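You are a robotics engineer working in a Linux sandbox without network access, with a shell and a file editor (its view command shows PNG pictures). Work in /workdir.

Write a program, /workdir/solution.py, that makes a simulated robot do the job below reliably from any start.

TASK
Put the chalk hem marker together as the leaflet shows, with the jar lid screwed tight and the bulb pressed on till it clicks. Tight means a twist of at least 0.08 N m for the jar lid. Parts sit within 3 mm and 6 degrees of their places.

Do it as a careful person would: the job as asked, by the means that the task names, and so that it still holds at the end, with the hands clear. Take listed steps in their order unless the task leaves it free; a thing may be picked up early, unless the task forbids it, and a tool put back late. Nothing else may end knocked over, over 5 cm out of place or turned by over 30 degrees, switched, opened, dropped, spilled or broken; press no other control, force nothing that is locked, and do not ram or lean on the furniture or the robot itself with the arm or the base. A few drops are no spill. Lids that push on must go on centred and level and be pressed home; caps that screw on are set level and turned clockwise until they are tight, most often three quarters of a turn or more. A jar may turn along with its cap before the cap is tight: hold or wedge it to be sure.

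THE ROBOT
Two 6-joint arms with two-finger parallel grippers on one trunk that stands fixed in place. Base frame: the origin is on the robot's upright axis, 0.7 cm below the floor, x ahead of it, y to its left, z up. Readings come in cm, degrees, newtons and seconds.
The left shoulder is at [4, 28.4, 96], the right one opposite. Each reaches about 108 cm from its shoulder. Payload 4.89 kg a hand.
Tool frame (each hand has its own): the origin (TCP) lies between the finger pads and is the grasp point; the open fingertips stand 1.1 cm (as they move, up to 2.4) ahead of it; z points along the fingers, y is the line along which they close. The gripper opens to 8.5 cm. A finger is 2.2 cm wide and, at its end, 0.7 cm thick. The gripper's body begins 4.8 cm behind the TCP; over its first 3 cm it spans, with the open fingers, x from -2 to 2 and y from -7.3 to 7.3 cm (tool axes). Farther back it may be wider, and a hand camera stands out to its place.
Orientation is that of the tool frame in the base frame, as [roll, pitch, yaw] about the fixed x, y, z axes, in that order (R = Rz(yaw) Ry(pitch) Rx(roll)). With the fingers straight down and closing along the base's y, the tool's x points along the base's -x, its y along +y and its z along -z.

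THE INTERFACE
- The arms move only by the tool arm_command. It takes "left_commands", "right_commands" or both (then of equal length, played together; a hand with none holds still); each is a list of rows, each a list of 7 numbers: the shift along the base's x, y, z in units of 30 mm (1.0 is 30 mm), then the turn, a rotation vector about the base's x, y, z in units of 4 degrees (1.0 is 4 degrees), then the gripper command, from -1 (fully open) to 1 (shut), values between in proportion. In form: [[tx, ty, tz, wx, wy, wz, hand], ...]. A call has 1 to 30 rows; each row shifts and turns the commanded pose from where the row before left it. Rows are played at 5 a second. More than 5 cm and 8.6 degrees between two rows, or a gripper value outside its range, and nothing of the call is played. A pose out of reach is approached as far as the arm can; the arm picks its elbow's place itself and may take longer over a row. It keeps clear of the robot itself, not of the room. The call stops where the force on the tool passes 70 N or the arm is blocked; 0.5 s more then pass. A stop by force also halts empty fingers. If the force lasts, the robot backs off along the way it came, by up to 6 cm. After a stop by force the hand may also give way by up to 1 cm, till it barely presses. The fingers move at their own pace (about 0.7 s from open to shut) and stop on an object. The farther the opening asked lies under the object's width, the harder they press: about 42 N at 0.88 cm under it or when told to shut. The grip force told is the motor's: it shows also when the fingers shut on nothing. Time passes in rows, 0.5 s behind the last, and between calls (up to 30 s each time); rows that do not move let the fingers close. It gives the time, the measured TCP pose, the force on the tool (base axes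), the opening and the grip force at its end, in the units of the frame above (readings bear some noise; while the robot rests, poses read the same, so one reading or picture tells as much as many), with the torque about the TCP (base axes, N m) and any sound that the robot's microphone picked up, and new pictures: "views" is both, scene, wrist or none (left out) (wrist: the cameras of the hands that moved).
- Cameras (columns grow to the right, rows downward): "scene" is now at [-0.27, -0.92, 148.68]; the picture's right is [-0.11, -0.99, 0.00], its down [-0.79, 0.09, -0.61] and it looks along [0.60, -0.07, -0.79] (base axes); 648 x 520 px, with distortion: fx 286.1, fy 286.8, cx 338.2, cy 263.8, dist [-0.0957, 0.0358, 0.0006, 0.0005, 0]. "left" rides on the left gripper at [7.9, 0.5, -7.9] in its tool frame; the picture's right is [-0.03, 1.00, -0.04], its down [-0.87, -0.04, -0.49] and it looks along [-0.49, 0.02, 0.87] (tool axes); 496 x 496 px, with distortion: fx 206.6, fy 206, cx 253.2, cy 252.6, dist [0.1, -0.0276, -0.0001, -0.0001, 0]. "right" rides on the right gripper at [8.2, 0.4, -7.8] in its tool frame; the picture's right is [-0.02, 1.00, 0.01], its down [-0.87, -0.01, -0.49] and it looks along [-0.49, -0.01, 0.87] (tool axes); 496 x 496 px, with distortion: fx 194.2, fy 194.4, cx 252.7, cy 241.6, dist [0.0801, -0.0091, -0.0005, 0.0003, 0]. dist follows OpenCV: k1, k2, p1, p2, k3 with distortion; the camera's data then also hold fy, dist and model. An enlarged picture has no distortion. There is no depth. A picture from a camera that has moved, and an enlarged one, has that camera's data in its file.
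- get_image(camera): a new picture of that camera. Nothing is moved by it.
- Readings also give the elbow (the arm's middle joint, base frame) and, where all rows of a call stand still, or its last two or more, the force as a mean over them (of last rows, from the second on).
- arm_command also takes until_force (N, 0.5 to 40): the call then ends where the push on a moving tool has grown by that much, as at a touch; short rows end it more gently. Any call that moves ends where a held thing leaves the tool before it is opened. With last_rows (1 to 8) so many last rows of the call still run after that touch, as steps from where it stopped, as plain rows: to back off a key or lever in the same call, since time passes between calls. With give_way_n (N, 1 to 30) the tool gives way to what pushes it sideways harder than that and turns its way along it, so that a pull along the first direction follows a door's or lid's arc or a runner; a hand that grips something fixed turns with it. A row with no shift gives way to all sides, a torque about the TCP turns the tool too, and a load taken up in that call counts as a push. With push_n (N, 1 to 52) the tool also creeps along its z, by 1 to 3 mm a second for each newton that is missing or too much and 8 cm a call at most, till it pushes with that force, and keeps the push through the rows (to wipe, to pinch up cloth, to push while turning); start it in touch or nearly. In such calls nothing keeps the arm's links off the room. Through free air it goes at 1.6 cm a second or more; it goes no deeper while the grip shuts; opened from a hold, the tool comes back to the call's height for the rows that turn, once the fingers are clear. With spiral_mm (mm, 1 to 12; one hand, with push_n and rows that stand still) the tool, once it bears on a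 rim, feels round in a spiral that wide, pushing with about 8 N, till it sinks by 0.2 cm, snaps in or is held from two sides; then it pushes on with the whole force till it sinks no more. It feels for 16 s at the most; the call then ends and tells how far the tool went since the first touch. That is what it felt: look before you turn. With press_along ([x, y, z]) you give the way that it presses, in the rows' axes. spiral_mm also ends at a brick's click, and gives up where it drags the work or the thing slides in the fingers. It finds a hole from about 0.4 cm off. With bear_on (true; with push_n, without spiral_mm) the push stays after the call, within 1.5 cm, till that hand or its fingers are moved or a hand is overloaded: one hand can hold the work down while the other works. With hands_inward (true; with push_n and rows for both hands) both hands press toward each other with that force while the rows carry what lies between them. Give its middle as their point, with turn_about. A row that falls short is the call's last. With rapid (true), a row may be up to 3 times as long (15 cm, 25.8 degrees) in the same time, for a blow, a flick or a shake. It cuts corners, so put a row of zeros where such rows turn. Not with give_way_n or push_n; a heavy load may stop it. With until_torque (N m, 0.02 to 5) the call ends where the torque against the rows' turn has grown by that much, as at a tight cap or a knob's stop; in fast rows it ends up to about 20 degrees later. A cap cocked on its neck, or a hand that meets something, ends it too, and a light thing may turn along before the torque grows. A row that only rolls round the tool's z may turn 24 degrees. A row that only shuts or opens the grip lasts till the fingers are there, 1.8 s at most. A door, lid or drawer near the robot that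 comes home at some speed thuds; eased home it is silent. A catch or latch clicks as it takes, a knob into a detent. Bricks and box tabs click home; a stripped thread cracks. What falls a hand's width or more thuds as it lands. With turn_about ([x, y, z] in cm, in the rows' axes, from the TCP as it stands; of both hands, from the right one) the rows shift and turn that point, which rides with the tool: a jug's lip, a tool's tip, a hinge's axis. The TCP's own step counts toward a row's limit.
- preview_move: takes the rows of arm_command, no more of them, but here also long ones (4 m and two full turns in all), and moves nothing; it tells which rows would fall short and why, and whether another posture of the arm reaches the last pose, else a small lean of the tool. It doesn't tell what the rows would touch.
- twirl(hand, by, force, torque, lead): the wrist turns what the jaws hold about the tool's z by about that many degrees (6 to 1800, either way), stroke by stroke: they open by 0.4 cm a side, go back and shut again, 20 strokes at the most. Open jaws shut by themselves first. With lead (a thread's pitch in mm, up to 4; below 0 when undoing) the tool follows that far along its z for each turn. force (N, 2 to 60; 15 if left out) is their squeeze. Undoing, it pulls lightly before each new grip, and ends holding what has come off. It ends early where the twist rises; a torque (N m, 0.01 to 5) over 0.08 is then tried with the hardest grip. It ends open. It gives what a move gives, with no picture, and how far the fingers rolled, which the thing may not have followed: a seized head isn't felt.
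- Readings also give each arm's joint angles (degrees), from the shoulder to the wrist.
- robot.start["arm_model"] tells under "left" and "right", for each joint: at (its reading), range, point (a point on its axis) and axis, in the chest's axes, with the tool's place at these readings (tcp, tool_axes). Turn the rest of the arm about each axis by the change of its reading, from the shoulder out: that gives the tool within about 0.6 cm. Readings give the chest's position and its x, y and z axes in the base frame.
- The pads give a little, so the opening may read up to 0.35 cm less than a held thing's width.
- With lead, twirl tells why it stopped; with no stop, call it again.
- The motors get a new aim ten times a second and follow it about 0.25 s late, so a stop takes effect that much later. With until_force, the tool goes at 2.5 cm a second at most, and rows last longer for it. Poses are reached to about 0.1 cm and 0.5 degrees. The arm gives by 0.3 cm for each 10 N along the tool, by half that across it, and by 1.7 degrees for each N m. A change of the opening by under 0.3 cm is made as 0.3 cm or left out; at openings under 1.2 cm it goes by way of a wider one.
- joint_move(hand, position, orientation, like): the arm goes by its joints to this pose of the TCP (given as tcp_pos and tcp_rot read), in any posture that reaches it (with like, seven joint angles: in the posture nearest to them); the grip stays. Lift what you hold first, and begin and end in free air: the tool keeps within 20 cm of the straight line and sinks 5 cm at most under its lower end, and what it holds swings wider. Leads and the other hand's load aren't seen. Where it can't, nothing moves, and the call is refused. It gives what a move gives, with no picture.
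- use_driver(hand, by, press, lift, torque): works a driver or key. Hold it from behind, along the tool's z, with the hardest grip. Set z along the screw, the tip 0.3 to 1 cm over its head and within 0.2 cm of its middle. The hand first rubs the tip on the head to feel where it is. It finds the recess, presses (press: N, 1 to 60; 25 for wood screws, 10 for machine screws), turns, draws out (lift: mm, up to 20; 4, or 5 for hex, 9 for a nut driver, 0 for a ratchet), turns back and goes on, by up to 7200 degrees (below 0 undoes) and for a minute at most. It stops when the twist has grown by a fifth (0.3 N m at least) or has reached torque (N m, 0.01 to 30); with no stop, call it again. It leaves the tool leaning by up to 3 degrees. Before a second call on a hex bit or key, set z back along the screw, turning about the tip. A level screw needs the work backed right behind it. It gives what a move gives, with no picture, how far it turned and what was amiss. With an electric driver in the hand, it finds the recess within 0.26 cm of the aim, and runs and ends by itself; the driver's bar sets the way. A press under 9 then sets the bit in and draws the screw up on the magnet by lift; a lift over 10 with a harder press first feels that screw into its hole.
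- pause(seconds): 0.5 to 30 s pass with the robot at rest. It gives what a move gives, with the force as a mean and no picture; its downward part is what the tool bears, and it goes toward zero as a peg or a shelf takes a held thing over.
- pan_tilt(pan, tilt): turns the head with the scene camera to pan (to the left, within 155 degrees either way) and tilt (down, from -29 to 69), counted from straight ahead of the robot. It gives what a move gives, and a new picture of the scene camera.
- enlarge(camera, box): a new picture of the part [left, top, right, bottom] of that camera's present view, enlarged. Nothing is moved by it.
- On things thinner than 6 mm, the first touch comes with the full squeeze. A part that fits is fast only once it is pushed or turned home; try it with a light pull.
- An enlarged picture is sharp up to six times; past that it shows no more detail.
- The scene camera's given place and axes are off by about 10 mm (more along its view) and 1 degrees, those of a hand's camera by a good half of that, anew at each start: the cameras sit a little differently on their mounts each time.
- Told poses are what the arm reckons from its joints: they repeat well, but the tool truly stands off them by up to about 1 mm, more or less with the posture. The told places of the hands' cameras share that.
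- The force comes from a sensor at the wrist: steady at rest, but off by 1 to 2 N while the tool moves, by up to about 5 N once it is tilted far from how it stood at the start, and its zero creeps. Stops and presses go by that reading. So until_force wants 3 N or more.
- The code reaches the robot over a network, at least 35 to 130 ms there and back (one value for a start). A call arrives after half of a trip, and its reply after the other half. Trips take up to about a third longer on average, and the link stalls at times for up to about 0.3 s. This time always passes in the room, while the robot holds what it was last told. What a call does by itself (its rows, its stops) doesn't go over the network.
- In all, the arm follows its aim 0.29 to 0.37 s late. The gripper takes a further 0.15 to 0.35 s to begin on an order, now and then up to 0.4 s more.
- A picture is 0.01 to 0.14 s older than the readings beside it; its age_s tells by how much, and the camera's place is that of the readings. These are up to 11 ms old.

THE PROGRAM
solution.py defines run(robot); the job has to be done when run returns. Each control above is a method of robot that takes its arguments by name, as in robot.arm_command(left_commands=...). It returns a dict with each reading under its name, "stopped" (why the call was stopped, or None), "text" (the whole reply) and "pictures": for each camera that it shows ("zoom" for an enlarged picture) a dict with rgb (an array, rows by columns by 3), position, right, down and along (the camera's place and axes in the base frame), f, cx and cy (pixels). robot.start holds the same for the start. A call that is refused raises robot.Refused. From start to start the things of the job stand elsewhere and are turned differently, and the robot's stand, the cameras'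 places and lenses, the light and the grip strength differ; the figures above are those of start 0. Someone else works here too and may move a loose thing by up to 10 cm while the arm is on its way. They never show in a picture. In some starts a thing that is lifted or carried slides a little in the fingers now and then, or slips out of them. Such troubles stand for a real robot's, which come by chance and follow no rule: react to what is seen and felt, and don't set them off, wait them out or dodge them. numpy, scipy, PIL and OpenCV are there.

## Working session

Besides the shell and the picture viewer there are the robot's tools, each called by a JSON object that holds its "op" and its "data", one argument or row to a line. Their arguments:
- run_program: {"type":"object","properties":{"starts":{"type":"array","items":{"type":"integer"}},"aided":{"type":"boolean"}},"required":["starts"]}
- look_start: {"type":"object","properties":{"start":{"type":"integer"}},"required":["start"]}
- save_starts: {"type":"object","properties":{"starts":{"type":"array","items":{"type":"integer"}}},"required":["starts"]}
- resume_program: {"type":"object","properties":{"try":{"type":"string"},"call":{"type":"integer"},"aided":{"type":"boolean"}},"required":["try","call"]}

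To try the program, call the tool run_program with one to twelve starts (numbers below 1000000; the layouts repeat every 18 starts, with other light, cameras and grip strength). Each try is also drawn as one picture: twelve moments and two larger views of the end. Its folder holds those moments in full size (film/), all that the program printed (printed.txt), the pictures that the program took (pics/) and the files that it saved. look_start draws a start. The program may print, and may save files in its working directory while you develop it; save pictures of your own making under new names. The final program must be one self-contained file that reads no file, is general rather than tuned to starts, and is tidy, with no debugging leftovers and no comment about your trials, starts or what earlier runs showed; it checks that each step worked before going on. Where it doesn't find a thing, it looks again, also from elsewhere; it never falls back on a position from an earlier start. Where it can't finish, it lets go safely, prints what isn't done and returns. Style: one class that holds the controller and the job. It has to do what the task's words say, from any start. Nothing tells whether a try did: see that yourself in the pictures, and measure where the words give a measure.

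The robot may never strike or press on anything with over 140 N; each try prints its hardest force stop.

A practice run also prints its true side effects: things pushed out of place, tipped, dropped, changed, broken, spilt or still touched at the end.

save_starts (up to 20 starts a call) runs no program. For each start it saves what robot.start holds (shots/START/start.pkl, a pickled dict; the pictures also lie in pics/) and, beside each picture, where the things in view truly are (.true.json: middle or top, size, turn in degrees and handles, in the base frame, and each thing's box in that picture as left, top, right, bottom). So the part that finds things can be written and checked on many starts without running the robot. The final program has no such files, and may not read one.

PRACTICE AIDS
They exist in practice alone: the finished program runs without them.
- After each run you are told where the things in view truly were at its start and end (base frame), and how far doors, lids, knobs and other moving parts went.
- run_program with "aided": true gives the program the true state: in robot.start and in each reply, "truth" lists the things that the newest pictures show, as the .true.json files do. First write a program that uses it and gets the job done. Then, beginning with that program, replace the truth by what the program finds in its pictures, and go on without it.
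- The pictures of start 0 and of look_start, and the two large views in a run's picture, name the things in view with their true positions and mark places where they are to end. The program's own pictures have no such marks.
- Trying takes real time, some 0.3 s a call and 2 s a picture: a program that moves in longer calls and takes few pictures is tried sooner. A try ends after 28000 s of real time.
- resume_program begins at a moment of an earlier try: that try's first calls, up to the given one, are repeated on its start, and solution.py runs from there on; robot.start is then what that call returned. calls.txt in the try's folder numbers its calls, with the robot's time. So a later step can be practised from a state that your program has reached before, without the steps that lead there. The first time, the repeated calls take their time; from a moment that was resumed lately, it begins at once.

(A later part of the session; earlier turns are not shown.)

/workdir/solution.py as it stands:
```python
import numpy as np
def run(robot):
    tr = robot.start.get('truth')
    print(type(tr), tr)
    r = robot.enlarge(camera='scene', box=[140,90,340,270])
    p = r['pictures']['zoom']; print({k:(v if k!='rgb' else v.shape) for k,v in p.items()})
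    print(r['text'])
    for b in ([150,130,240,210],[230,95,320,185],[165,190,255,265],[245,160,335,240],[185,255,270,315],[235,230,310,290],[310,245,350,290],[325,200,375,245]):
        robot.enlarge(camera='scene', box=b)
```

{"op": "run_program", "data": {
  "starts": [4],
  "aided": true
}}

```text
start 4: the program ran to its end; ended at 1 s after 9 calls; force stops 0; side effects: none; picture: runs/002_start4/film.png
truly, at the start (base frame, cm): hem marker foot middle [62.6, -35.8, 75.7], turned 9.0 degrees; ruled post middle [62.8, -20.8, 75.4], turned -61.0 degrees; nozzle slider middle [42.7, -69.6, 74.5], turned -69.0 degrees; chalk jar middle [48.8, -45.7, 75.6], turned 61.0 degrees; jar lid middle [60.1, -66.6, 74.4], turned 174.0 degrees; puffer bulb middle [59.6, -60.2, 75.0], turned -124.0 degrees; black crepe swatch middle [43.6, -83.1, 74.9], turned -82.0 degrees; green satin swatch middle [57.9, -81.0, 74.9], turned -82.0 degrees; post rest middle [63.5, -21.9, 74.0], turned -65.0 degrees; card rest middle [53.8, -86.0, 73.9], turned -82.0 degrees; grey wool swatch middle [46.8, -91.5, 74.9], turned -82.0 degrees; red satin swatch middle [61.1, -89.3, 74.9], turned -82.0 degrees
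truly, at the end (base frame, cm): hem marker foot middle [62.6, -35.8, 75.7], turned 9.0 degrees; ruled post middle [62.8, -20.8, 75.4], turned -61.0 degrees; nozzle slider middle [42.7, -69.6, 74.5], turned -69.0 degrees; chalk jar middle [48.8, -45.7, 75.6], turned 61.0 degrees; jar lid middle [60.1, -66.6, 74.4], turned 174.0 degrees; puffer bulb middle [59.6, -60.2, 75.0], turned -124.0 degrees; black crepe swatch middle [43.6, -83.1, 74.9], turned -82.0 degrees; green satin swatch middle [57.9, -81.0, 74.9], turned -82.0 degrees; post rest middle [63.5, -21.9, 74.0], turned -65.0 degrees; card rest middle [53.8, -86.0, 73.9], turned -82.0 degrees; grey wool swatch middle [46.8, -91.5, 74.9], turned -82.0 degrees; red satin swatch middle [61.1, -89.3, 74.9], turned -82.0 degrees
<class 'list'> [{'name': 'hem marker foot', 'centre': [62.6, -35.8, 75.7], 'size': [15.9, 10.1, 5.0], 'yaw': 9.0, 'tilt': 0, 'foot_top_z': [73.2, 78.2]}, {'name': 'ruled post', 'centre': [62.8, -20.8, 75.4], 'size': [2.5, 1.9, 19.2], 'yaw': -61.0, 'tilt': 90, 'foot_top_z': [74.4, 76.3]}, {'name': 'nozzle slider', 'centre': [42.7, -69.6, 74.5], 'size': [11.4, 4.0, 2.7], 'yaw': -69.0, 'tilt': 0, 'foot_top_z': [73.2, 75.9]}, {'name': 'chalk jar', 'centre': [48.8, -45.7, 75.6], 'size': [3.2, 3.2, 4.8], 'yaw': 61.0, 'tilt': 0, 'foot_top_z': [73.2, 78.0]}, {'name': 'jar lid', 'centre': [60.1, -66.6, 74.4], 'size': [3.3, 3.3, 2.4], 'yaw': 174.0, 'tilt': 0, 'foot_top_z': [73.2, 75.6]}, {'name': 'puffer bulb', 'centre': [59.6, -60.2, 75.0], 'size': [4.0, 4.0, 5.8], 'yaw': -124.0, 'tilt': 76, 'foot_top_z': [72.3, 77.7]}, {'name': 'black crepe swatch', 'centre': [43.6, -83.1, 74.9], 'size': [5.6, 6.5, 0.3], 'yaw': -82.0, 'tilt': 0, 'foot_top_z': [74.7, 75.0]}, {'name': 'green satin swatch', 'centre':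 [57.9, -81.0, 74.9], 'size': [5.6, 16.5, 0.3], 'yaw': -82.0, 'tilt': 0, 'foot_top_z': [74.7, 75.0]}, {'name': 'post rest', 'centre': [63.5, -21.9, 74.0], 'size': [6.3, 18.8, 1.6], 'yaw': -65.0, 'tilt': 0, 'foot_top_z': [73.2, 74.8]}, {'name': 'card rest', 'centre': [53.8, -86.0, 73.9], 'size': [13.5, 27.0, 1.5], 'yaw': -82.0, 'tilt': 0, 'foot_top_z': [73.2, 74.7]}, {'name': 'grey wool swatch', 'centre': [46.8, -91.5, 74.9], 'size': [5.6, 10.5, 0.3], 'yaw': -82.0, 'tilt': 0, 'foot_top_z': [74.7, 75.0]}, {'name': 'red satin swatch', 'centre': [61.1, -89.3, 74.9], 'size': [5.6, 12.5, 0.3], 'yaw': -82.0, 'tilt': 0, 'foot_top_z': [74.7, 75.0]}]
{'position': array([ -1.52,  -5.45, 149.44]), 'right': array([-0.6096, -0.7927,  0.    ]), 'down': array([-0.5849,  0.4498, -0.6749]), 'along': array([ 0.5351, -0.4114, -0.7379]), 'f': 1005.4, 'cx': 581.6, 'cy': 501.5, 'age_s': 0.102, 'rgb': (520, 648, 3)}
2.78 times; it has an f, cx and cy of its own
```

```bash
cd /workdir && ls runs/002_start4 runs/002_start4/pics && cat > /workdir/mos.py <<'EOF'
import sys
from PIL import Image
out=sys.argv[1]; cols=int(sys.argv[2]); fs=sys.argv[3:]
ims=[Image.open(f).convert('RGB') for f in fs]
w=max(i.width for i in ims);h=max(i.height for i in ims)
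rows=(len(ims)+cols-1)//cols
W=Image.new('RGB',(w*cols,h*rows))
for k,i in enumerate(ims): W.paste(i,((k%cols)*w,(k//cols)*h))
W.save(out)
EOF
P=runs/002_start4/pics; python3 mos.py /tmp/a.png 2 $(ls $P/*zoom*.png | sed -n 2,5p);  python3 mos.py /tmp/b.png 2 $(ls $P/*zoom*.png | sed -n 6,9p)
```

```text
runs/002_start4:
calls.txt
film
film.png
pics
printed.txt
solution.py

runs/002_start4/pics:
000_left.json
000_left.png
000_right.json
000_right.png
000_scene.json
000_scene.png
001_zoom.json
001_zoom.png
002_zoom.json
002_zoom.png
003_zoom.json
003_zoom.png
004_zoom.json
004_zoom.png
005_zoom.json
005_zoom.png
006_zoom.json
006_zoom.png
007_zoom.json
007_zoom.png
008_zoom.json
008_zoom.png
009_zoom.json
009_zoom.png
```

View /tmp/a.png

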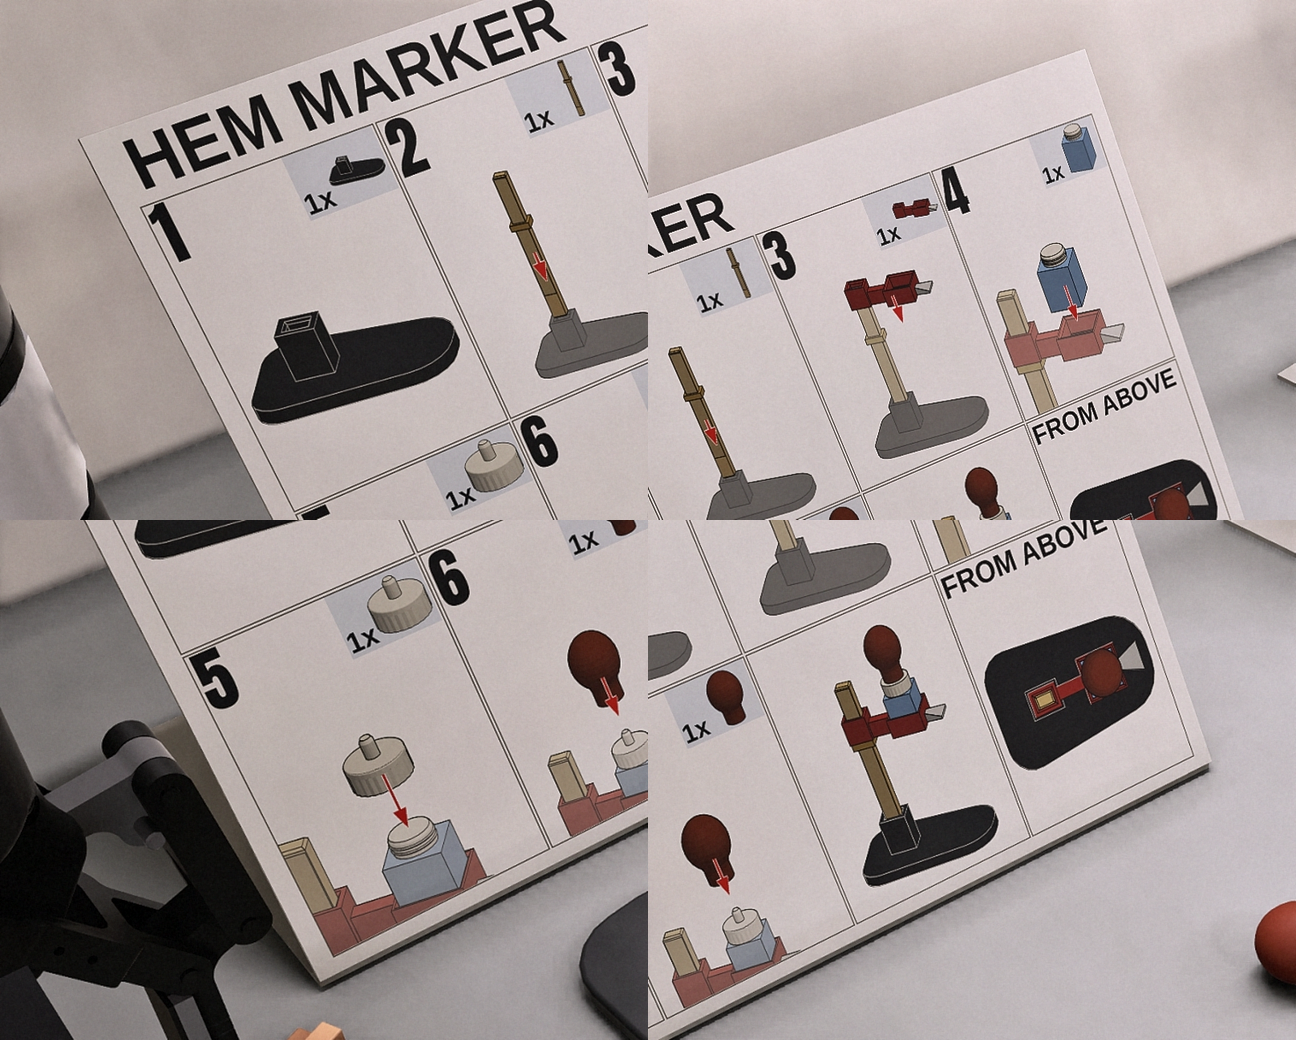

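View /tmp/b.png

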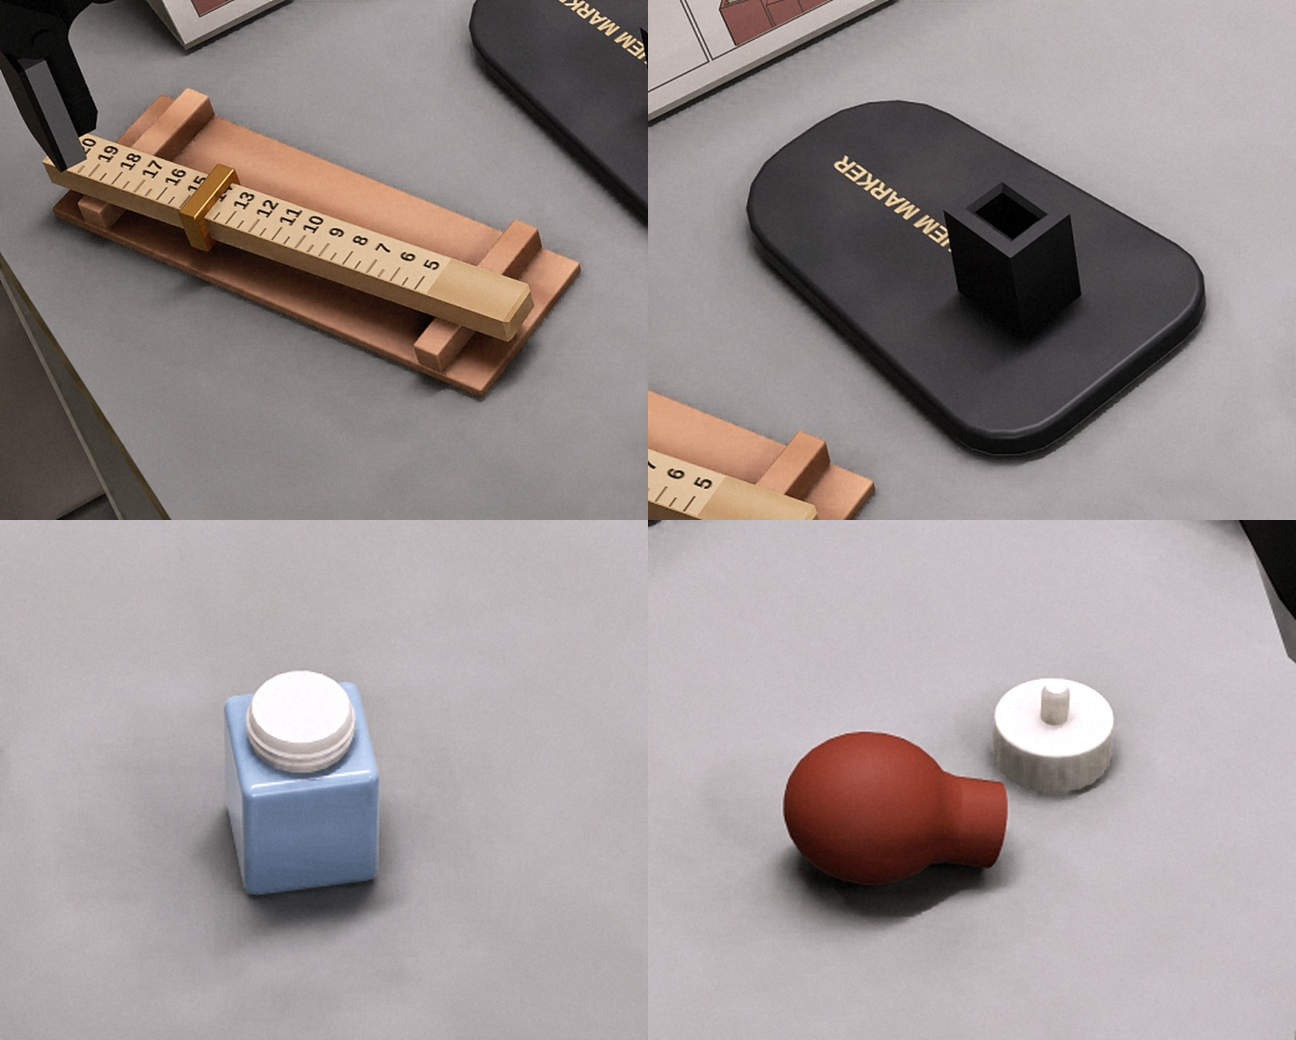

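View /tmp/m1.png

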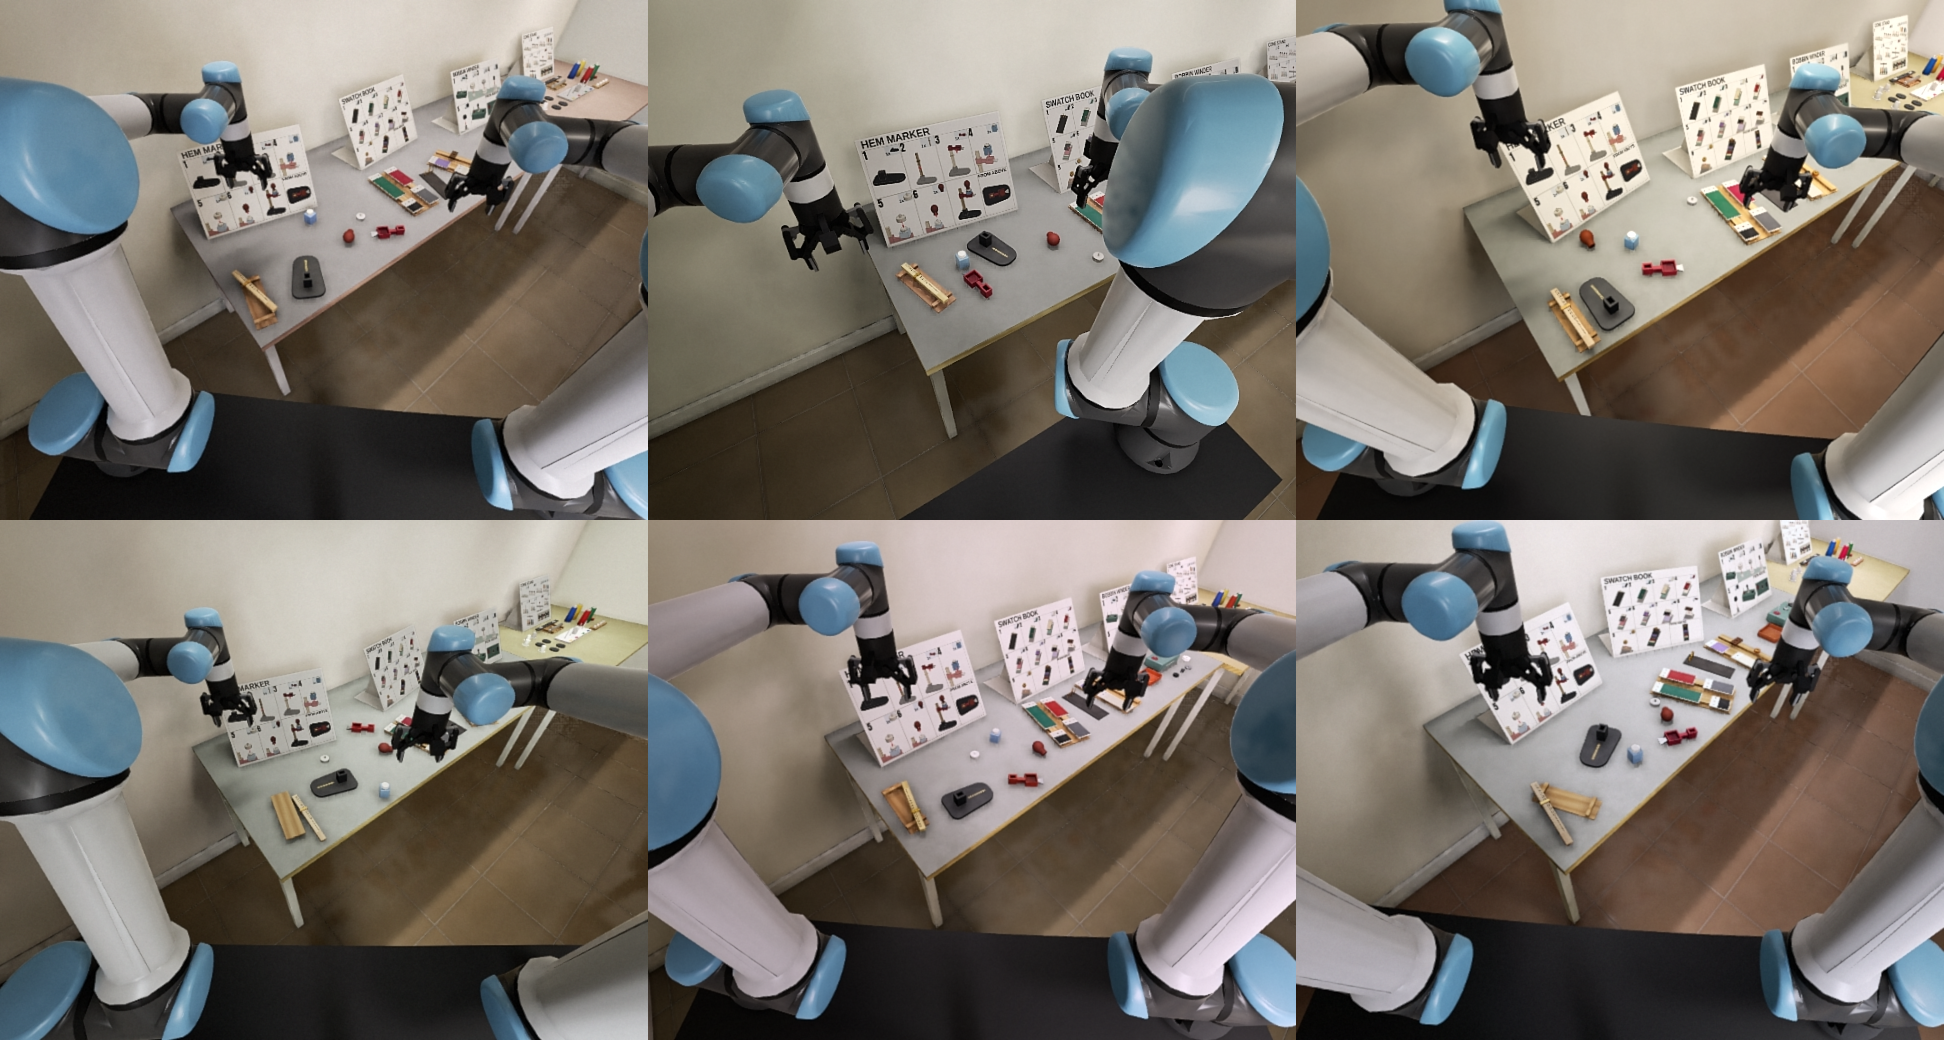

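View /tmp/m2.png

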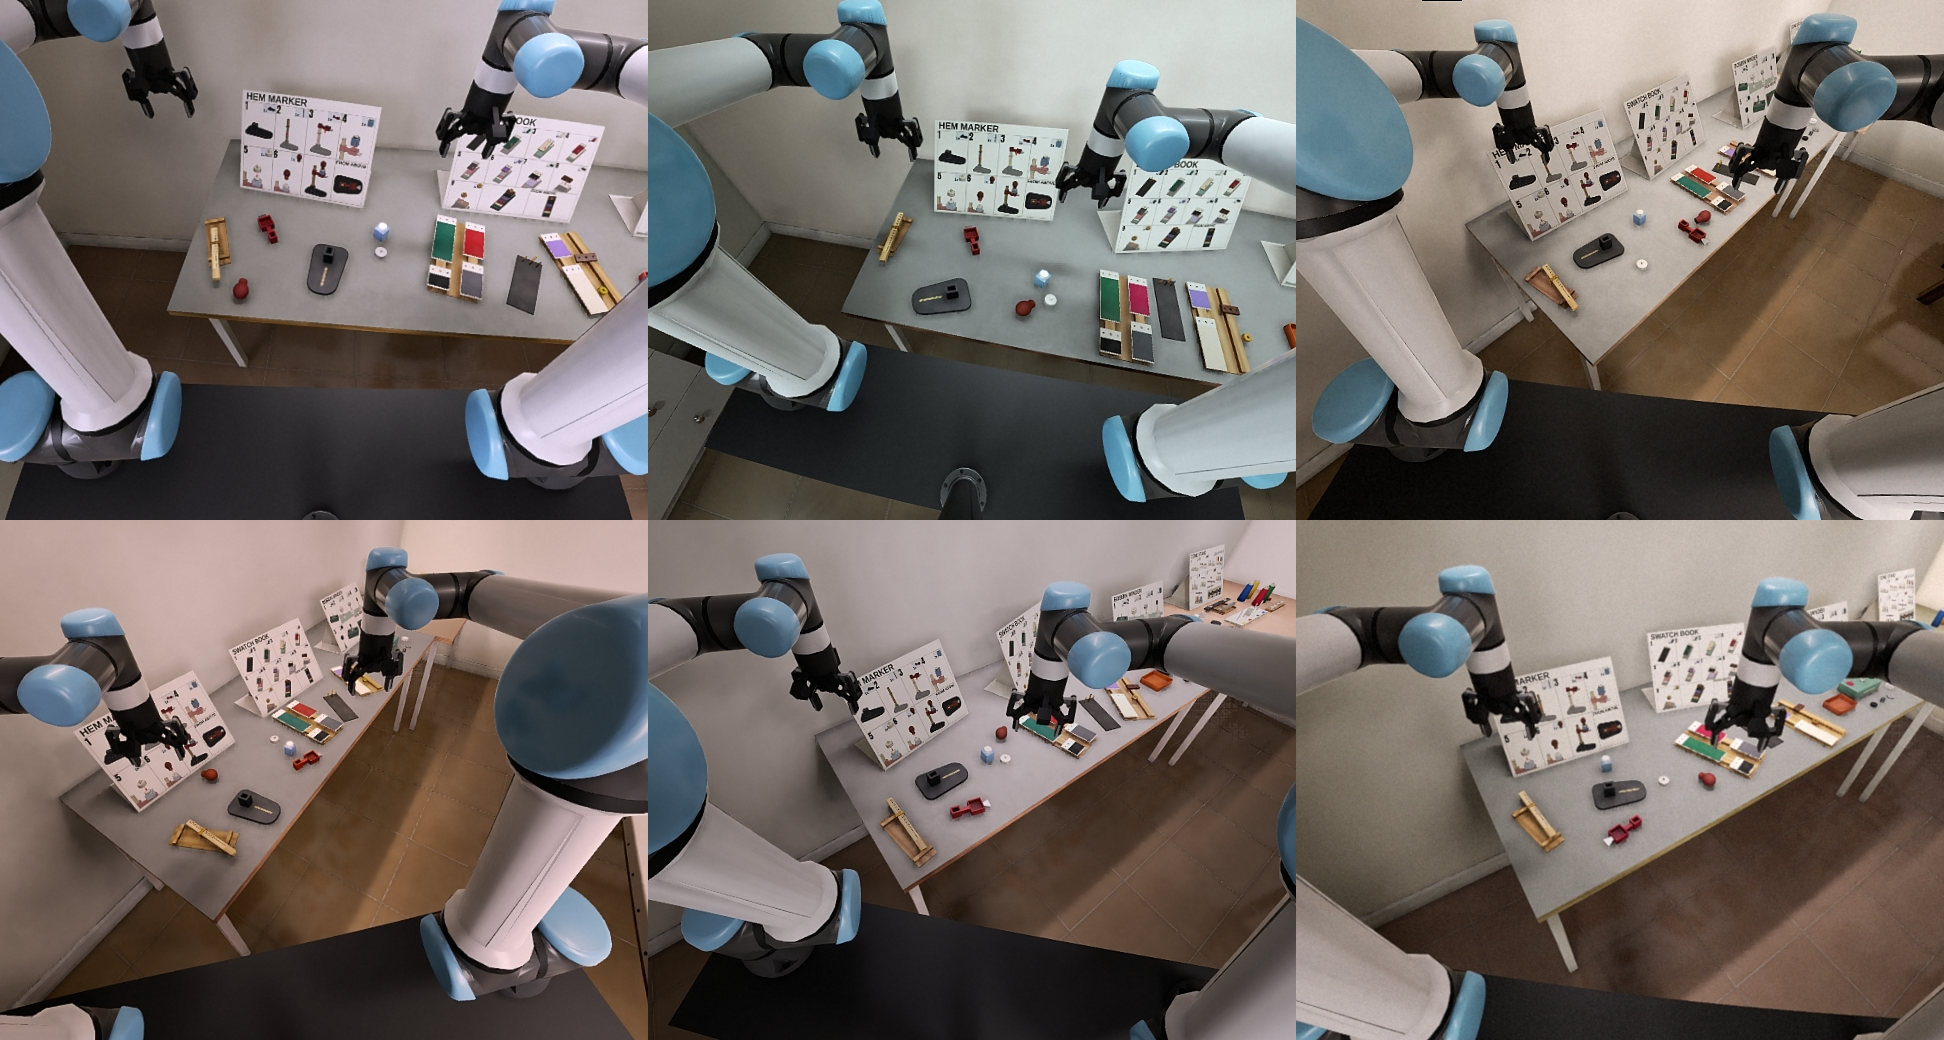

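View /workdir/runs/002_start4/film.png

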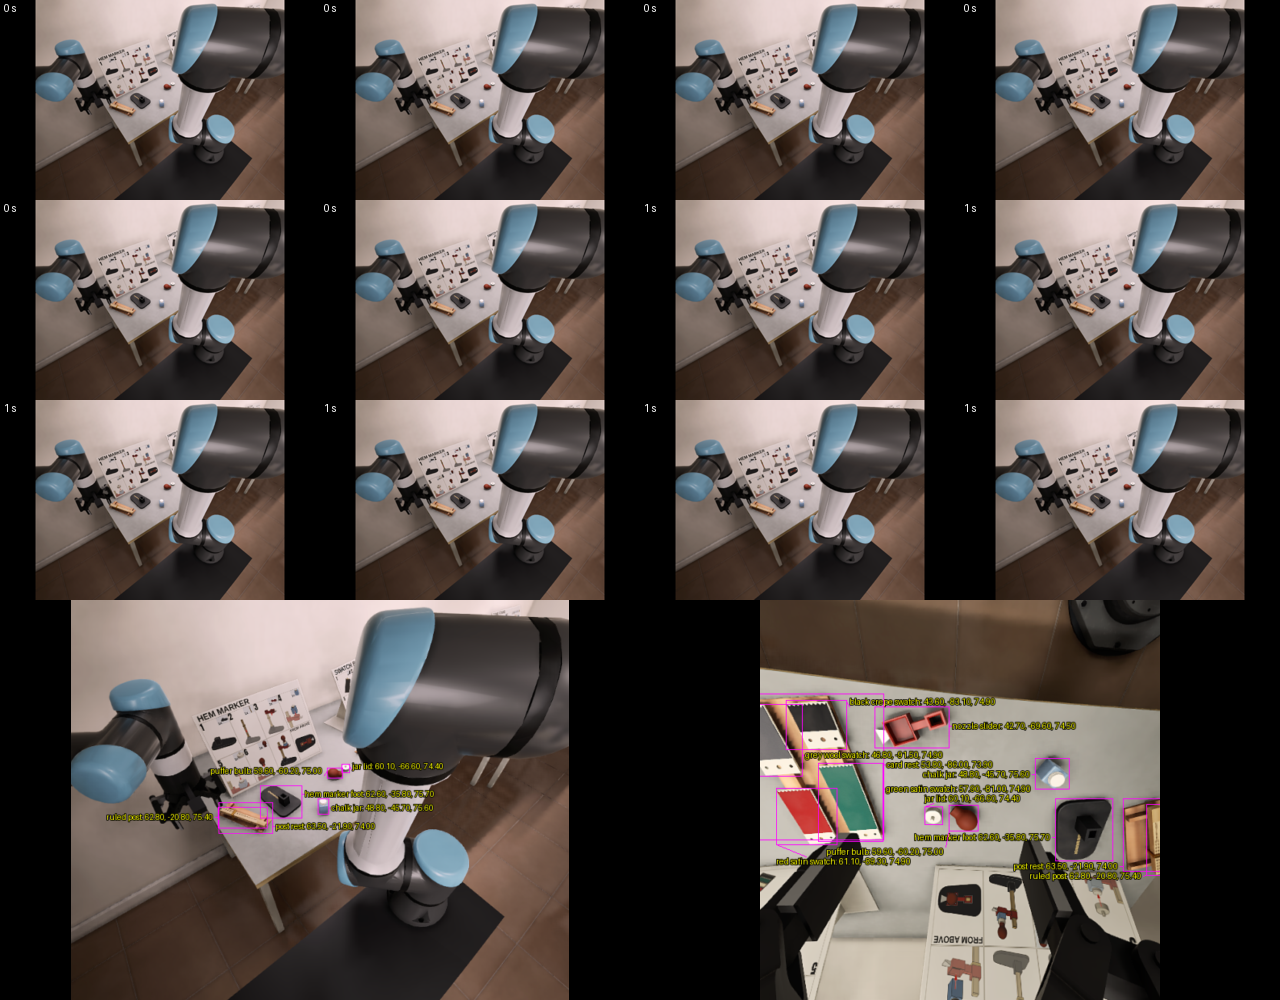

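{"op": "save_starts", "data": {
  "starts": [18,27,28,41,45,63]
}}

```text
shots/18: start.pkl, pics/000_scene.true.json, pics/000_right.true.json, pics/000_left.true.json
shots/27: start.pkl, pics/000_scene.true.json, pics/000_right.true.json, pics/000_left.true.json
shots/28: start.pkl, pics/000_scene.true.json, pics/000_right.true.json, pics/000_left.true.json
shots/41: start.pkl, pics/000_scene.true.json, pics/000_right.true.json, pics/000_left.true.json
shots/45: start.pkl, pics/000_scene.true.json, pics/000_right.true.json, pics/000_left.true.json
shots/63: start.pkl, pics/000_scene.true.json, pics/000_right.true.json, pics/000_left.true.json
```

```bash
cd /workdir && python3 -c "
import json,pickle
for i in [18,27,28,41,45,63]:
    s=pickle.load(open(f'shots/{i}/start.pkl','rb'))
    th={}
    for c in ['scene','left','right']:
        for t in json.load(open(f'shots/{i}/pics/000_{c}.true.json'))['things']: th[t['name']]=t
    print('== start',i,i%18,s['left_tcp_pos'],s['right_tcp_pos'],s['head pan, tilt'], s['chest position'])
    for n in ['hem marker foot','ruled post','nozzle slider','chalk jar']:
        t=th.pop(n,None)
        if t: print('  ',n,t['centre'],t['size'],t['yaw'],t['tilt'],t['foot_top_z'])
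import numpy as np
from scipy.spatial.transform import Rotation as Ro
for i in list(range(8))+[18,27]:
    s=pickle.load(open(f'shots/{i}/start.pkl','rb'))
    o=[]
    for h in ['left','right']:
        p=s['pictures'][h];R=Ro.from_euler('xyz',s[h+'_tcp_rot'],degrees=True).as_matrix()
        o+=[np.round(R.T@(p['position']-s[h+'_tcp_pos']),2),np.round(R.T@p['along'],2),p['f']]
    print(i,*o,s['pictures']['scene']['f'],s['pictures']['scene']['position'])
"; pip list 2>/dev/null | head -40; which gcc g++ cc
```

```text
== start 18 0 [61.4, 12.15, 99.8] [66.76, -39.67, 107.77] [0.6, 51.6] [0.01, -0.0, 95.99]
   hem marker foot [77.6, -5.7, 77.1] [15.4, 9.8, 4.8] -7.0 0 [74.7, 79.5]
   ruled post [42.5, 12.1, 76.5] [2.4, 1.9, 18.6] -19.0 96 [74.6, 78.3]
   nozzle slider [67.6, -18.3, 76.0] [11.1, 3.9, 2.6] -67.0 0 [74.7, 77.3]
   chalk jar [59.4, -9.3, 77.0] [3.1, 3.1, 4.7] -166.0 0 [74.7, 79.4]
== start 27 9 [65.82, 34.74, 98.14] [59.64, -21.19, 101.86] [3.5, 48.2] [-0.01, 0.01, 95.99]
   hem marker foot [68.4, 2.4, 76.2] [16.0, 10.2, 5.1] 114.0 0 [73.7, 78.7]
   ruled post [54.0, 10.2, 74.6] [2.5, 1.9, 19.4] -58.0 88 [73.3, 75.9]
   nozzle slider [99.6, -8.7, 75.0] [11.6, 4.0, 2.7] 82.0 0 [73.7, 76.4]
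   chalk jar [64.2, -14.8, 76.1] [3.3, 3.3, 4.9] -93.0 0 [73.7, 78.5]
== start 28 10 [63.89, 24.85, 100.8] [60.61, -23.46, 103.24] [3.2, 49.8] [-0.01, 0.0, 96.02]
   hem marker foot [55.7, 3.2, 77.0] [15.4, 9.8, 4.9] -56.0 0 [74.6, 79.5]
   ruled post [51.4, 19.3, 76.9] [2.4, 1.9, 18.7] 116.0 90 [76.0, 77.8]
   nozzle slider [63.7, -14.4, 75.9] [11.1, 3.9, 2.6] -88.0 0 [74.6, 77.2]
   chalk jar [83.0, -5.0, 77.0] [3.1, 3.1, 4.7] -111.0 0 [74.6, 79.3]
== start 41 5 [55.87, -4.74, 109.54] [45.79, -50.68, 103.05] [-31.5, 49.3] [-0.01, 0.01, 96.02]
   hem marker foot [64.5, -34.6, 77.1] [16.4, 10.4, 5.2] -88.0 0 [74.5, 79.7]
   ruled post [53.8, -20.8, 75.9] [2.6, 2.0, 19.8] -80.0 85 [74.1, 77.8]
   nozzle slider [50.6, -55.8, 75.9] [11.8, 4.1, 2.8] 63.0 0 [74.5, 77.3]
   chalk jar [57.2, -68.8, 77.0] [3.3, 3.3, 5.0] -95.0 0 [74.5, 79.5]
== start 45 9 [66.8, 27.08, 104.21] [52.59, -19.38, 101.75] [2.9, 47.9] [-0.01, -0.01, 96.0]
   hem marker foot [68.4, 2.4, 76.2] [16.0, 10.2, 5.1] 114.0 0 [73.7, 78.7]
   ruled post [54.0, 10.2, 74.6] [2.5, 1.9, 19.4] -58.0 88 [73.3, 75.9]
   nozzle slider [99.6, -8.7, 75.0] [11.6, 4.0, 2.7] 82.0 0 [73.7, 76.4]
   chalk jar [64.2, -14.8, 76.1] [3.3, 3.3, 4.9] -93.0 0 [73.7, 78.5]
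== start 63 9 [55.89, 29.91, 103.04] [63.07, -28.39, 108.16] [1.6, 46.2] [0.01, -0.01, 95.99]
   hem marker foot [68.4, 2.4, 76.2] [16.0, 10.2, 5.1] 114.0 0 [73.7, 78.7]
   ruled post [54.0, 10.2, 74.6] [2.5, 1.9, 19.4] -58.0 88 [73.3, 75.9]
   nozzle slider [99.6, -8.7, 75.0] [11.6, 4.0, 2.7] 82.0 0 [73.7, 76.4]
   chalk jar [64.2, -14.8, 76.1] [3.3, 3.3, 4.9] -93.0 0 [73.7, 78.5]
0 [ 7.87  0.48 -7.88] [-0.49  0.02  0.87] 206.6 [ 8.27  0.43 -7.88] [-0.49 -0.01  0.87] 194.2 286.1 [ -0.27  -0.92 148.68]
1 [ 7.84 -0.58 -7.38] [-0.47 -0.06  0.88] 237.0 [ 7.84  0.44 -7.75] [-0.48  0.    0.88] 250.1 345.5 [ -0.92   2.84 148.45]
2 [ 8.09  0.53 -7.78] [-0.4   0.04  0.92] 248.2 [ 7.73  0.14 -7.89] [-0.38 -0.02  0.92] 252.5 359.6 [ -0.17   1.24 148.86]
3 [ 8.1  -0.17 -7.73] [-0.41  0.02  0.91] 240.6 [ 7.68  0.   -7.59] [-0.49  0.03  0.87] 231.4 308.9 [ -0.57  -3.58 149.22]
4 [ 7.55  0.08 -7.72] [-0.51  0.01  0.86] 225.0 [ 8.42  0.46 -7.67] [-0.48  0.05  0.87] 246.8 361.1 [ -1.52  -5.45 149.44]
5 [ 8.26  0.54 -7.34] [-0.39 -0.02  0.92] 244.8 [ 8.1  -0.2  -7.71] [-0.45 -0.01  0.89] 248.4 279.0 [ -1.23  -4.83 149.25]
6 [ 8.3   0.15 -7.65] [-0.47  0.04  0.88] 242.9 [ 8.49  0.1  -7.54] [-0.39  0.07  0.92] 228.8 305.2 [-7.0000e-02  6.2000e-01  1.4891e+02]
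7 [ 7.7  -0.13 -7.8 ] [-0.43  0.07  0.9 ] 196.1 [ 8.57  0.05 -7.91] [-0.44 -0.03  0.9 ] 247.3 355.0 [ -0.61  -4.38 149.7 ]
18 [ 8.4   0.57 -7.64] [-0.39  0.04  0.92] 214.5 [ 8.41  0.69 -7.94] [-0.36  0.04  0.93] 237.2 262.2 [-1.1000e-01  9.0000e-02  1.4883e+02]
27 [ 8.62 -0.09 -7.78] [-0.43  0.01  0.9 ] 233.4 [ 8.23 -0.47 -8.04] [-0.37 -0.05  0.93] 231.2 352.0 [  0.25   0.54 149.34]which: no gcc in (/usr/local/sbin:/usr/local/bin:/usr/sbin:/usr/bin:/sbin:/bin)
which: no g++ in (/usr/local/sbin:/usr/local/bin:/usr/sbin:/usr/bin:/sbin:/bin)
which: no cc in (/usr/local/sbin:/usr/local/bin:/usr/sbin:/usr/bin:/sbin:/bin)
```

```bash
mkdir -p /workdir/dev && cd /workdir && cat > dev/base.py <<'EOF'
import pickle, time
import numpy as np, cv2
from scipy.spatial.transform import Rotation as Rot
X, Y, Z = np.eye(3)
SIDE = {'left': 1, 'right': -1}
def unit(v):
    v = np.asarray(v, float); return v / np.linalg.norm(v)
def turn(axis, deg): return Rot.from_rotvec(unit(axis) * np.radians(deg)).as_matrix()
def pose(p=(0, 0, 0), R=np.eye(3)):
    T = np.eye(4); T[:3, :3] = R; T[:3, 3] = p; return T
DOWN = np.diag([-1., 1, -1])
LIM = np.array([[-170, 170], [-95, 112], [2, 164], [-66, 273], [-170, 170], [-175, 175]])
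def fk(hand, q):
    s = SIDE[hand]; q1, q2, q3, q4, q5, q6 = np.radians(q)
    psi = -s * q1; e = np.array([np.cos(psi), np.sin(psi), 0]); n = np.array([-e[1], e[0], 0])
    B = np.array([6, 42 * s, 96.])
    E = B + 42.5 * (np.sin(q2) * e + np.cos(q2) * Z) - .7 * s * n
    W1 = E + 39.2 * (np.sin(q2 + q3) * e + np.cos(q2 + q3) * Z)
    W2 = W1 - 12.7 * s * n
    f = q2 + q3 - q4; a = np.cos(f) * e - np.sin(f) * Z; d0 = -np.cos(f) * Z - np.sin(f) * e
    W3 = W2 + 10 * a
    z = np.sin(q5) * d0 - np.cos(q5) * s * n
    x = -a * np.cos(q6) + s * np.cross(z, a) * np.sin(q6)
    return pose(W3 + 24.2 * z, np.c_[x, np.cross(z, x), z])
def ik(hand, T):
    s = SIDE[hand]; z = T[:3, 2]; w = T[:3, 3] - 24.2 * z - [6, 42 * s, 96]
    rho = np.hypot(*w[:2])
    if rho < 14: return None
    psi = np.arctan2(w[1], w[0]) + np.arcsin(13.4 * s / rho)
    e = np.array([np.cos(psi), np.sin(psi), 0]); n = np.array([-e[1], e[0], 0])
    q5 = np.arccos(np.clip(-s * z @ n, -1, 1))
    f = np.arctan2(-z @ e, -z[2]); a = np.cos(f) * e - np.sin(f) * Z
    u, v = (w - 10 * a) @ e, (w - 10 * a)[2]
    c = (u * u + v * v - 42.5 ** 2 - 39.2 ** 2) / (2 * 42.5 * 39.2)
    if abs(c) > 1: return None
    q3 = np.arccos(c); q2 = np.arctan2(u, v) - np.arctan2(39.2 * np.sin(q3), 42.5 + 39.2 * c)
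    q6 = np.arctan2(s * np.cross(z, a) @ T[:3, 0], -a @ T[:3, 0])
    return np.degrees([-s * psi, q2, q3, q2 + q3 - f, q5, q6])
class Dev:
    def __init__(s, robot):
        s.r = robot; s.last = dict(robot.start); s.grip = {h: (-1 if s.last.get(h+'_grip_force',0)<1 else 1) for h in SIDE}; s.log = []; s.truth = {}; s.note(robot.start)
    def note(s, r):
        s.last.update(r)
        for t in r.get('truth') or []: s.truth[t['name']] = t
        return r
    def tcp(s, h): return pose(s.last[h + '_tcp_pos'], Rot.from_euler('xyz', s.last[h + '_tcp_rot'], degrees=True).as_matrix())
    def q(s, h): return np.delete(s.last[h + '_joint angles'], 2)
    def rows(s, h, rows, **kw):
        for i in range(0, len(rows), 30):
            r = s.note(s.r.arm_command(**{h + '_commands': [[float(v) for v in w] for w in rows[i:i + 30]]}, **kw))
            if r['stopped']: print('STOP', r['stopped']); break
        return r
    def path(s, h, Ts, **kw):
        rows = []; A = s.tcp(h)
        for B in Ts:
            rows.append([*((B[:3, 3] - A[:3, 3]) / 3), *(Rot.from_matrix(B[:3, :3] @ A[:3, :3].T).as_rotvec(degrees=True) / 4), s.grip[h]]); A = B
        return s.rows(h, rows, **kw)
    def line(s, h, T, step=2.5, dstep=6, **kw):
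        A = s.tcp(h); d = T[:3, 3] - A[:3, 3]; w = Rot.from_matrix(T[:3, :3] @ A[:3, :3].T).as_rotvec(degrees=True)
        n = max(1, int(np.ceil(max(np.linalg.norm(d) / step, np.linalg.norm(w) / dstep))))
        return s.rows(h, [[*(d / n / 3), *(w / n / 4), s.grip[h]]] * n, **kw)
    def shift(s, h, d, **kw):
        T = s.tcp(h); T[:3, 3] += d; return s.line(h, T, **kw)
    def joint(s, h, q1):
        q0 = ik(h, s.tcp(h)); q1 = np.array(q1, float); n = 2
        while True:
            Ts = [fk(h, q0 + (q1 - q0) * k / n) for k in range(n + 1)]
            if all(np.linalg.norm(a[:3, 3] - b[:3, 3]) < 3.5 and Rot.from_matrix(a[:3, :3].T @ b[:3, :3]).magnitude() < np.radians(7.5) for a, b in zip(Ts, Ts[1:])): break
            n += 2
        return s.path(h, Ts[1:])
    def goto(s, h, T, zsafe):
        A = s.tcp(h)
        if A[2, 3] < zsafe - .5: s.shift(h, [0, 0, zsafe - A[2, 3]])
        B = T.copy(); B[2, 3] = max(zsafe, T[2, 3])
        s.joint(h, ik(h, B)); return s.line(h, T)
    def jaws(s, h, w, n=1):
        s.grip[h] = float(np.clip(1 - 2 * w / 8.5, -1, 1)); return s.rows(h, [[0] * 6 + [s.grip[h]]] * n)
    def snap(s, cam, tag=''):
        r = s.note(s.r.get_image(camera=cam)); p = r['pictures'][cam]; s.keep(cam, p, tag); return p
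    def keep(s, cam, p, tag):
        p = dict(p); p['cam'] = cam; p['tag'] = tag; p['truth'] = dict(s.truth)
        p['tcps'] = {h: s.tcp(h) for h in SIDE}; p['widths'] = {h: s.last[h + '_width'] for h in SIDE}
        s.log.append(p)
    def zoom(s, cam, p, c, rad, tag=''):
        R = np.c_[p['right'], p['down'], p['along']]; v = R.T @ (np.array(c) - p['position'])
        uv = cv2.projectPoints(v[None], np.zeros(3), np.zeros(3), np.array([[p['f'], 0, p['cx']], [0, p['fy'], p['cy']], [0, 0, 1]]), np.array(p['dist'], float))[0].ravel()
        H, W = p['rgb'].shape[:2]; r = min(max(p['f'] * rad / v[2], W / 12), H / 2 - 1)
        u = np.clip(uv[0], r, W - r); v = np.clip(uv[1], r, H - r)
        box = [int(u - r), int(v - r), int(u + r), int(v + r)]
        z = s.note(s.r.enlarge(camera=cam, box=box))['pictures']['zoom']; z['box'] = box; s.keep(cam, z, tag); return z
    def save(s): pickle.dump(s.log, open('log.pkl', 'wb'))
    def say(s, h, msg=''):
        L = s.last; print(msg, 't', L['t'], L[h + '_tcp_pos'], L[h + '_tcp_rot'], 'F', L[h + '_wrist_force'], 'M', L[h + '_torque'], 'w', L[h + '_width'], L[h + '_grip_force'], {k: v for k, v in L.items() if 'sound' in k})
EOF
cat > dev/e1.py <<'EOF'
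def run(robot):
    d = Dev(robot)
    for h in SIDE: print(d.q(h), ik(h, d.tcp(h)), np.abs(fk(h, d.q(h)) - d.tcp(h)).max())
    z0 = d.truth['hem marker foot']['foot_top_z'][0]
    d.joint('left', [-50, -10, 100, 90, 90, 0]); print(d.last['text'])
    d.joint('right', [-50, -10, 100, 90, 90, 0]); d.say('right')
    d.snap('scene', 'over'); print(d.last['text'])
    for name, rad, hgt in [('hem marker foot', 9, 18), ('nozzle slider', 6.5, 15), ('chalk jar', 3.5, 17), ('jar lid', 2.5, 14), ('puffer bulb', 3.5, 16), ('ruled post', 10, 17)]:
        h = 'left' if name == 'ruled post' else 'right'
        if h == 'left':
            d.shift('right', [0, 0, 15]); d.joint('right', [-50, -10, 100, 90, 90, 0])
        c = np.array(d.truth[name]['centre']); first = True
        for yaw, obl in [(0, 0), (0, 35), (-90, 35), (90, 35), (170, 35)]:
            R = turn(Z, yaw) @ DOWN
            camp = c + R[:, 0] * (z0 + hgt - c[2]) * np.tan(np.radians(obl)); camp[2] = z0 + hgt
            T = pose(camp - R @ [8, 0, -7.8], R)
            q = ik(h, T)
            if q is None or abs(q[5]) > 172 or q[2] < 15: print('skip', name, yaw); continue
            d.goto(h, T, z0 + (14 if first else 10)); first = False
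            d.rows(h, [[0]*6+[-1]]*2)
            p = d.snap(h, name + ' full'); d.zoom(h, p, c, rad, name)
            print(name, yaw, np.round(d.tcp(h)[:3, 3] - T[:3, 3], 2), d.last['t'])
    d.save()
EOF
cat dev/base.py dev/e1.py > solution.py
```

```text
(no output)
```

{"op": "run_program", "data": {
  "starts": [1],
  "aided": true
}}

```text
start 1: the program ran to its end; ended at 224 s after 181 calls; force stops 0; side effects: none; picture: runs/004_start1/film.png
truly, at the start (base frame, cm): hem marker foot middle [54.8, 19.6, 76.4], turned -157.0 degrees; ruled post middle [40.5, 32.8, 76.0], turned -56.0 degrees; nozzle slider middle [69.2, 10.5, 75.2], turned 171.0 degrees; chalk jar middle [62.1, 2.9, 76.3], turned -100.0 degrees; jar lid middle [77.7, 0.4, 75.0], turned -146.0 degrees; puffer bulb middle [39.3, 13.2, 75.7], turned 19.0 degrees; leaflet middle [78.1, 38.1, 87.5], turned -43.0 degrees; black crepe swatch middle [76.1, -13.9, 75.5], turned -69.0 degrees; grey wool swatch middle [80.8, -21.1, 75.5], turned -69.0 degrees; post rest middle [43.0, 31.9, 74.6], turned -46.0 degrees; card rest middle [86.3, -14.6, 74.6], turned -69.0 degrees; green satin swatch middle [89.2, -9.0, 75.5], turned -69.0 degrees
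truly, at the end (base frame, cm): hem marker foot middle [54.8, 19.6, 76.4], turned -157.0 degrees; ruled post middle [40.5, 32.8, 76.0], turned -56.0 degrees; nozzle slider middle [69.2, 10.5, 75.2], turned 171.0 degrees; chalk jar middle [62.1, 2.9, 76.3], turned -100.0 degrees; jar lid middle [77.7, 0.4, 75.0], turned -146.0 degrees; puffer bulb middle [39.3, 13.2, 75.7], turned 19.0 degrees; post rest middle [43.0, 31.9, 74.6], turned -46.0 degrees; leaflet middle [78.1, 38.1, 87.5], turned -43.0 degrees
[-13.1  17.4  87.8 105.2  90.  -13.2] [-13.1467404   17.4034717   87.81722    105.31807078  89.97725543
 -13.14672108] 0.05028825246947122
[17.5 17.  81.7 98.7 90.  17.5] [17.52918142 17.02965546 81.65125744 98.68091289 90.         17.52918142] 0.03458840214986658
t: 3.5
left_tcp_pos: [43.08, 65.45, 113.66]
left_tcp_rot: [-180.0, 0.1, -130.1]
left_wrist_force: [0.6, 0.2, 0.1]
left_torque: [0.02, 0.08, -0.02]
left_width: 8.52
left_grip_force: 0.1
left_joint angles: [-50.1, -10.2, 0.0, 100.1, 90.1, 90.0, -0.2]
left_elbow: [1.68, 35.81, 137.8]
right_tcp_pos: [60.32, -10.79, 106.52]
right_tcp_rot: [180.0, 0.0, -180.0]
right_wrist_force: [0.4, 0.9, 1.4]
right_torque: [-0.13, 0.05, -0.01]
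right_width: 8.52
right_grip_force: 0.0
right_joint angles: [17.5, 17.0, 0.0, 81.7, 98.7, 90.0, 17.5]
right_elbow: [17.6, -37.6, 136.62]
left joints allow a turn about the tool's z of: [170.0, -170.0]
chest position: [-0.0, 0.0, 96.0]
chest axes: [[1.0, 0.0001, 0.0], [-0.0001, 1.0, 0.0], [0.0, 0.0, 1.0]]
head pan, tilt: [20.2, 54.1]
 t 8.6 [43.12, -65.51, 113.66] [179.9, 0.0, 129.9] F [0.4, 0.6, 1.4] M [-0.08, 0.06, 0.0] w 8.52 0.1 {}
taken
hem marker foot 0 [ 0.04  0.02 -0.01] 20.2
hem marker foot 0 [ 0.05 -0.08 -0.03] 23.8
hem marker foot -90 [ 0.02 -0.05  0.02] 28.9
hem marker foot 90 [0.02 0.   0.02] 36.8
hem marker foot 170 [-0.03  0.02 -0.04] 41.9
nozzle slider 0 [ 0.01 -0.06  0.07] 50.9
nozzle slider 0 [ 0.02 -0.02  0.01] 55.7
nozzle slider -90 [-0.03 -0.01 -0.02] 62.1
nozzle slider 90 [ 0.03 -0.06  0.01] 71.3
nozzle slider 170 [-0.04  0.02  0.07] 77.7
chalk jar 0 [-0.02 -0.06  0.03] 86.7
chalk jar 0 [0.02 0.04 0.01] 91.1
chalk jar -90 [0.05 0.08 0.04] 97.5
chalk jar 90 [-0.03  0.06  0.03] 105.9
chalk jar 170 [-0.04  0.03  0.01] 112.0
jar lid 0 [0.05 0.   0.06] 121.2
jar lid 0 [ 0.   -0.03  0.03] 126.0
jar lid -90 [-0.03 -0.01  0.04] 132.4
jar lid 90 [-0.01 -0.04  0.03] 141.6
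jar lid 170 [-0.01  0.05  0.02] 148.0
puffer bulb 0 [ 0.05  0.02 -0.04] 157.4
puffer bulb 0 [-0.02  0.   -0.01] 161.8
puffer bulb -90 [ 0.06 -0.03 -0.05] 168.4
puffer bulb 90 [0.01 0.01 0.02] 177.2
puffer bulb 170 [-0.01 -0.01  0.01] 183.2
ruled post 0 [0.02 0.01 0.01] 198.5
ruled post 0 [ 0.   -0.01  0.07] 202.9
ruled post -90 [-0.04 -0.06  0.  ] 209.3
ruled post 90 [0.08 0.08 0.03] 218.1
ruled post 170 [ 0.03  0.   -0.01] 224.1
```

```bash
ls /workdir/runs/*
```

```text
/workdir/runs/002_start4:
calls.txt
film
film.png
pics
printed.txt
solution.py

/workdir/runs/004_start1:
calls.txt
film
film.png
log.pkl
pics
printed.txt
solution.py
```

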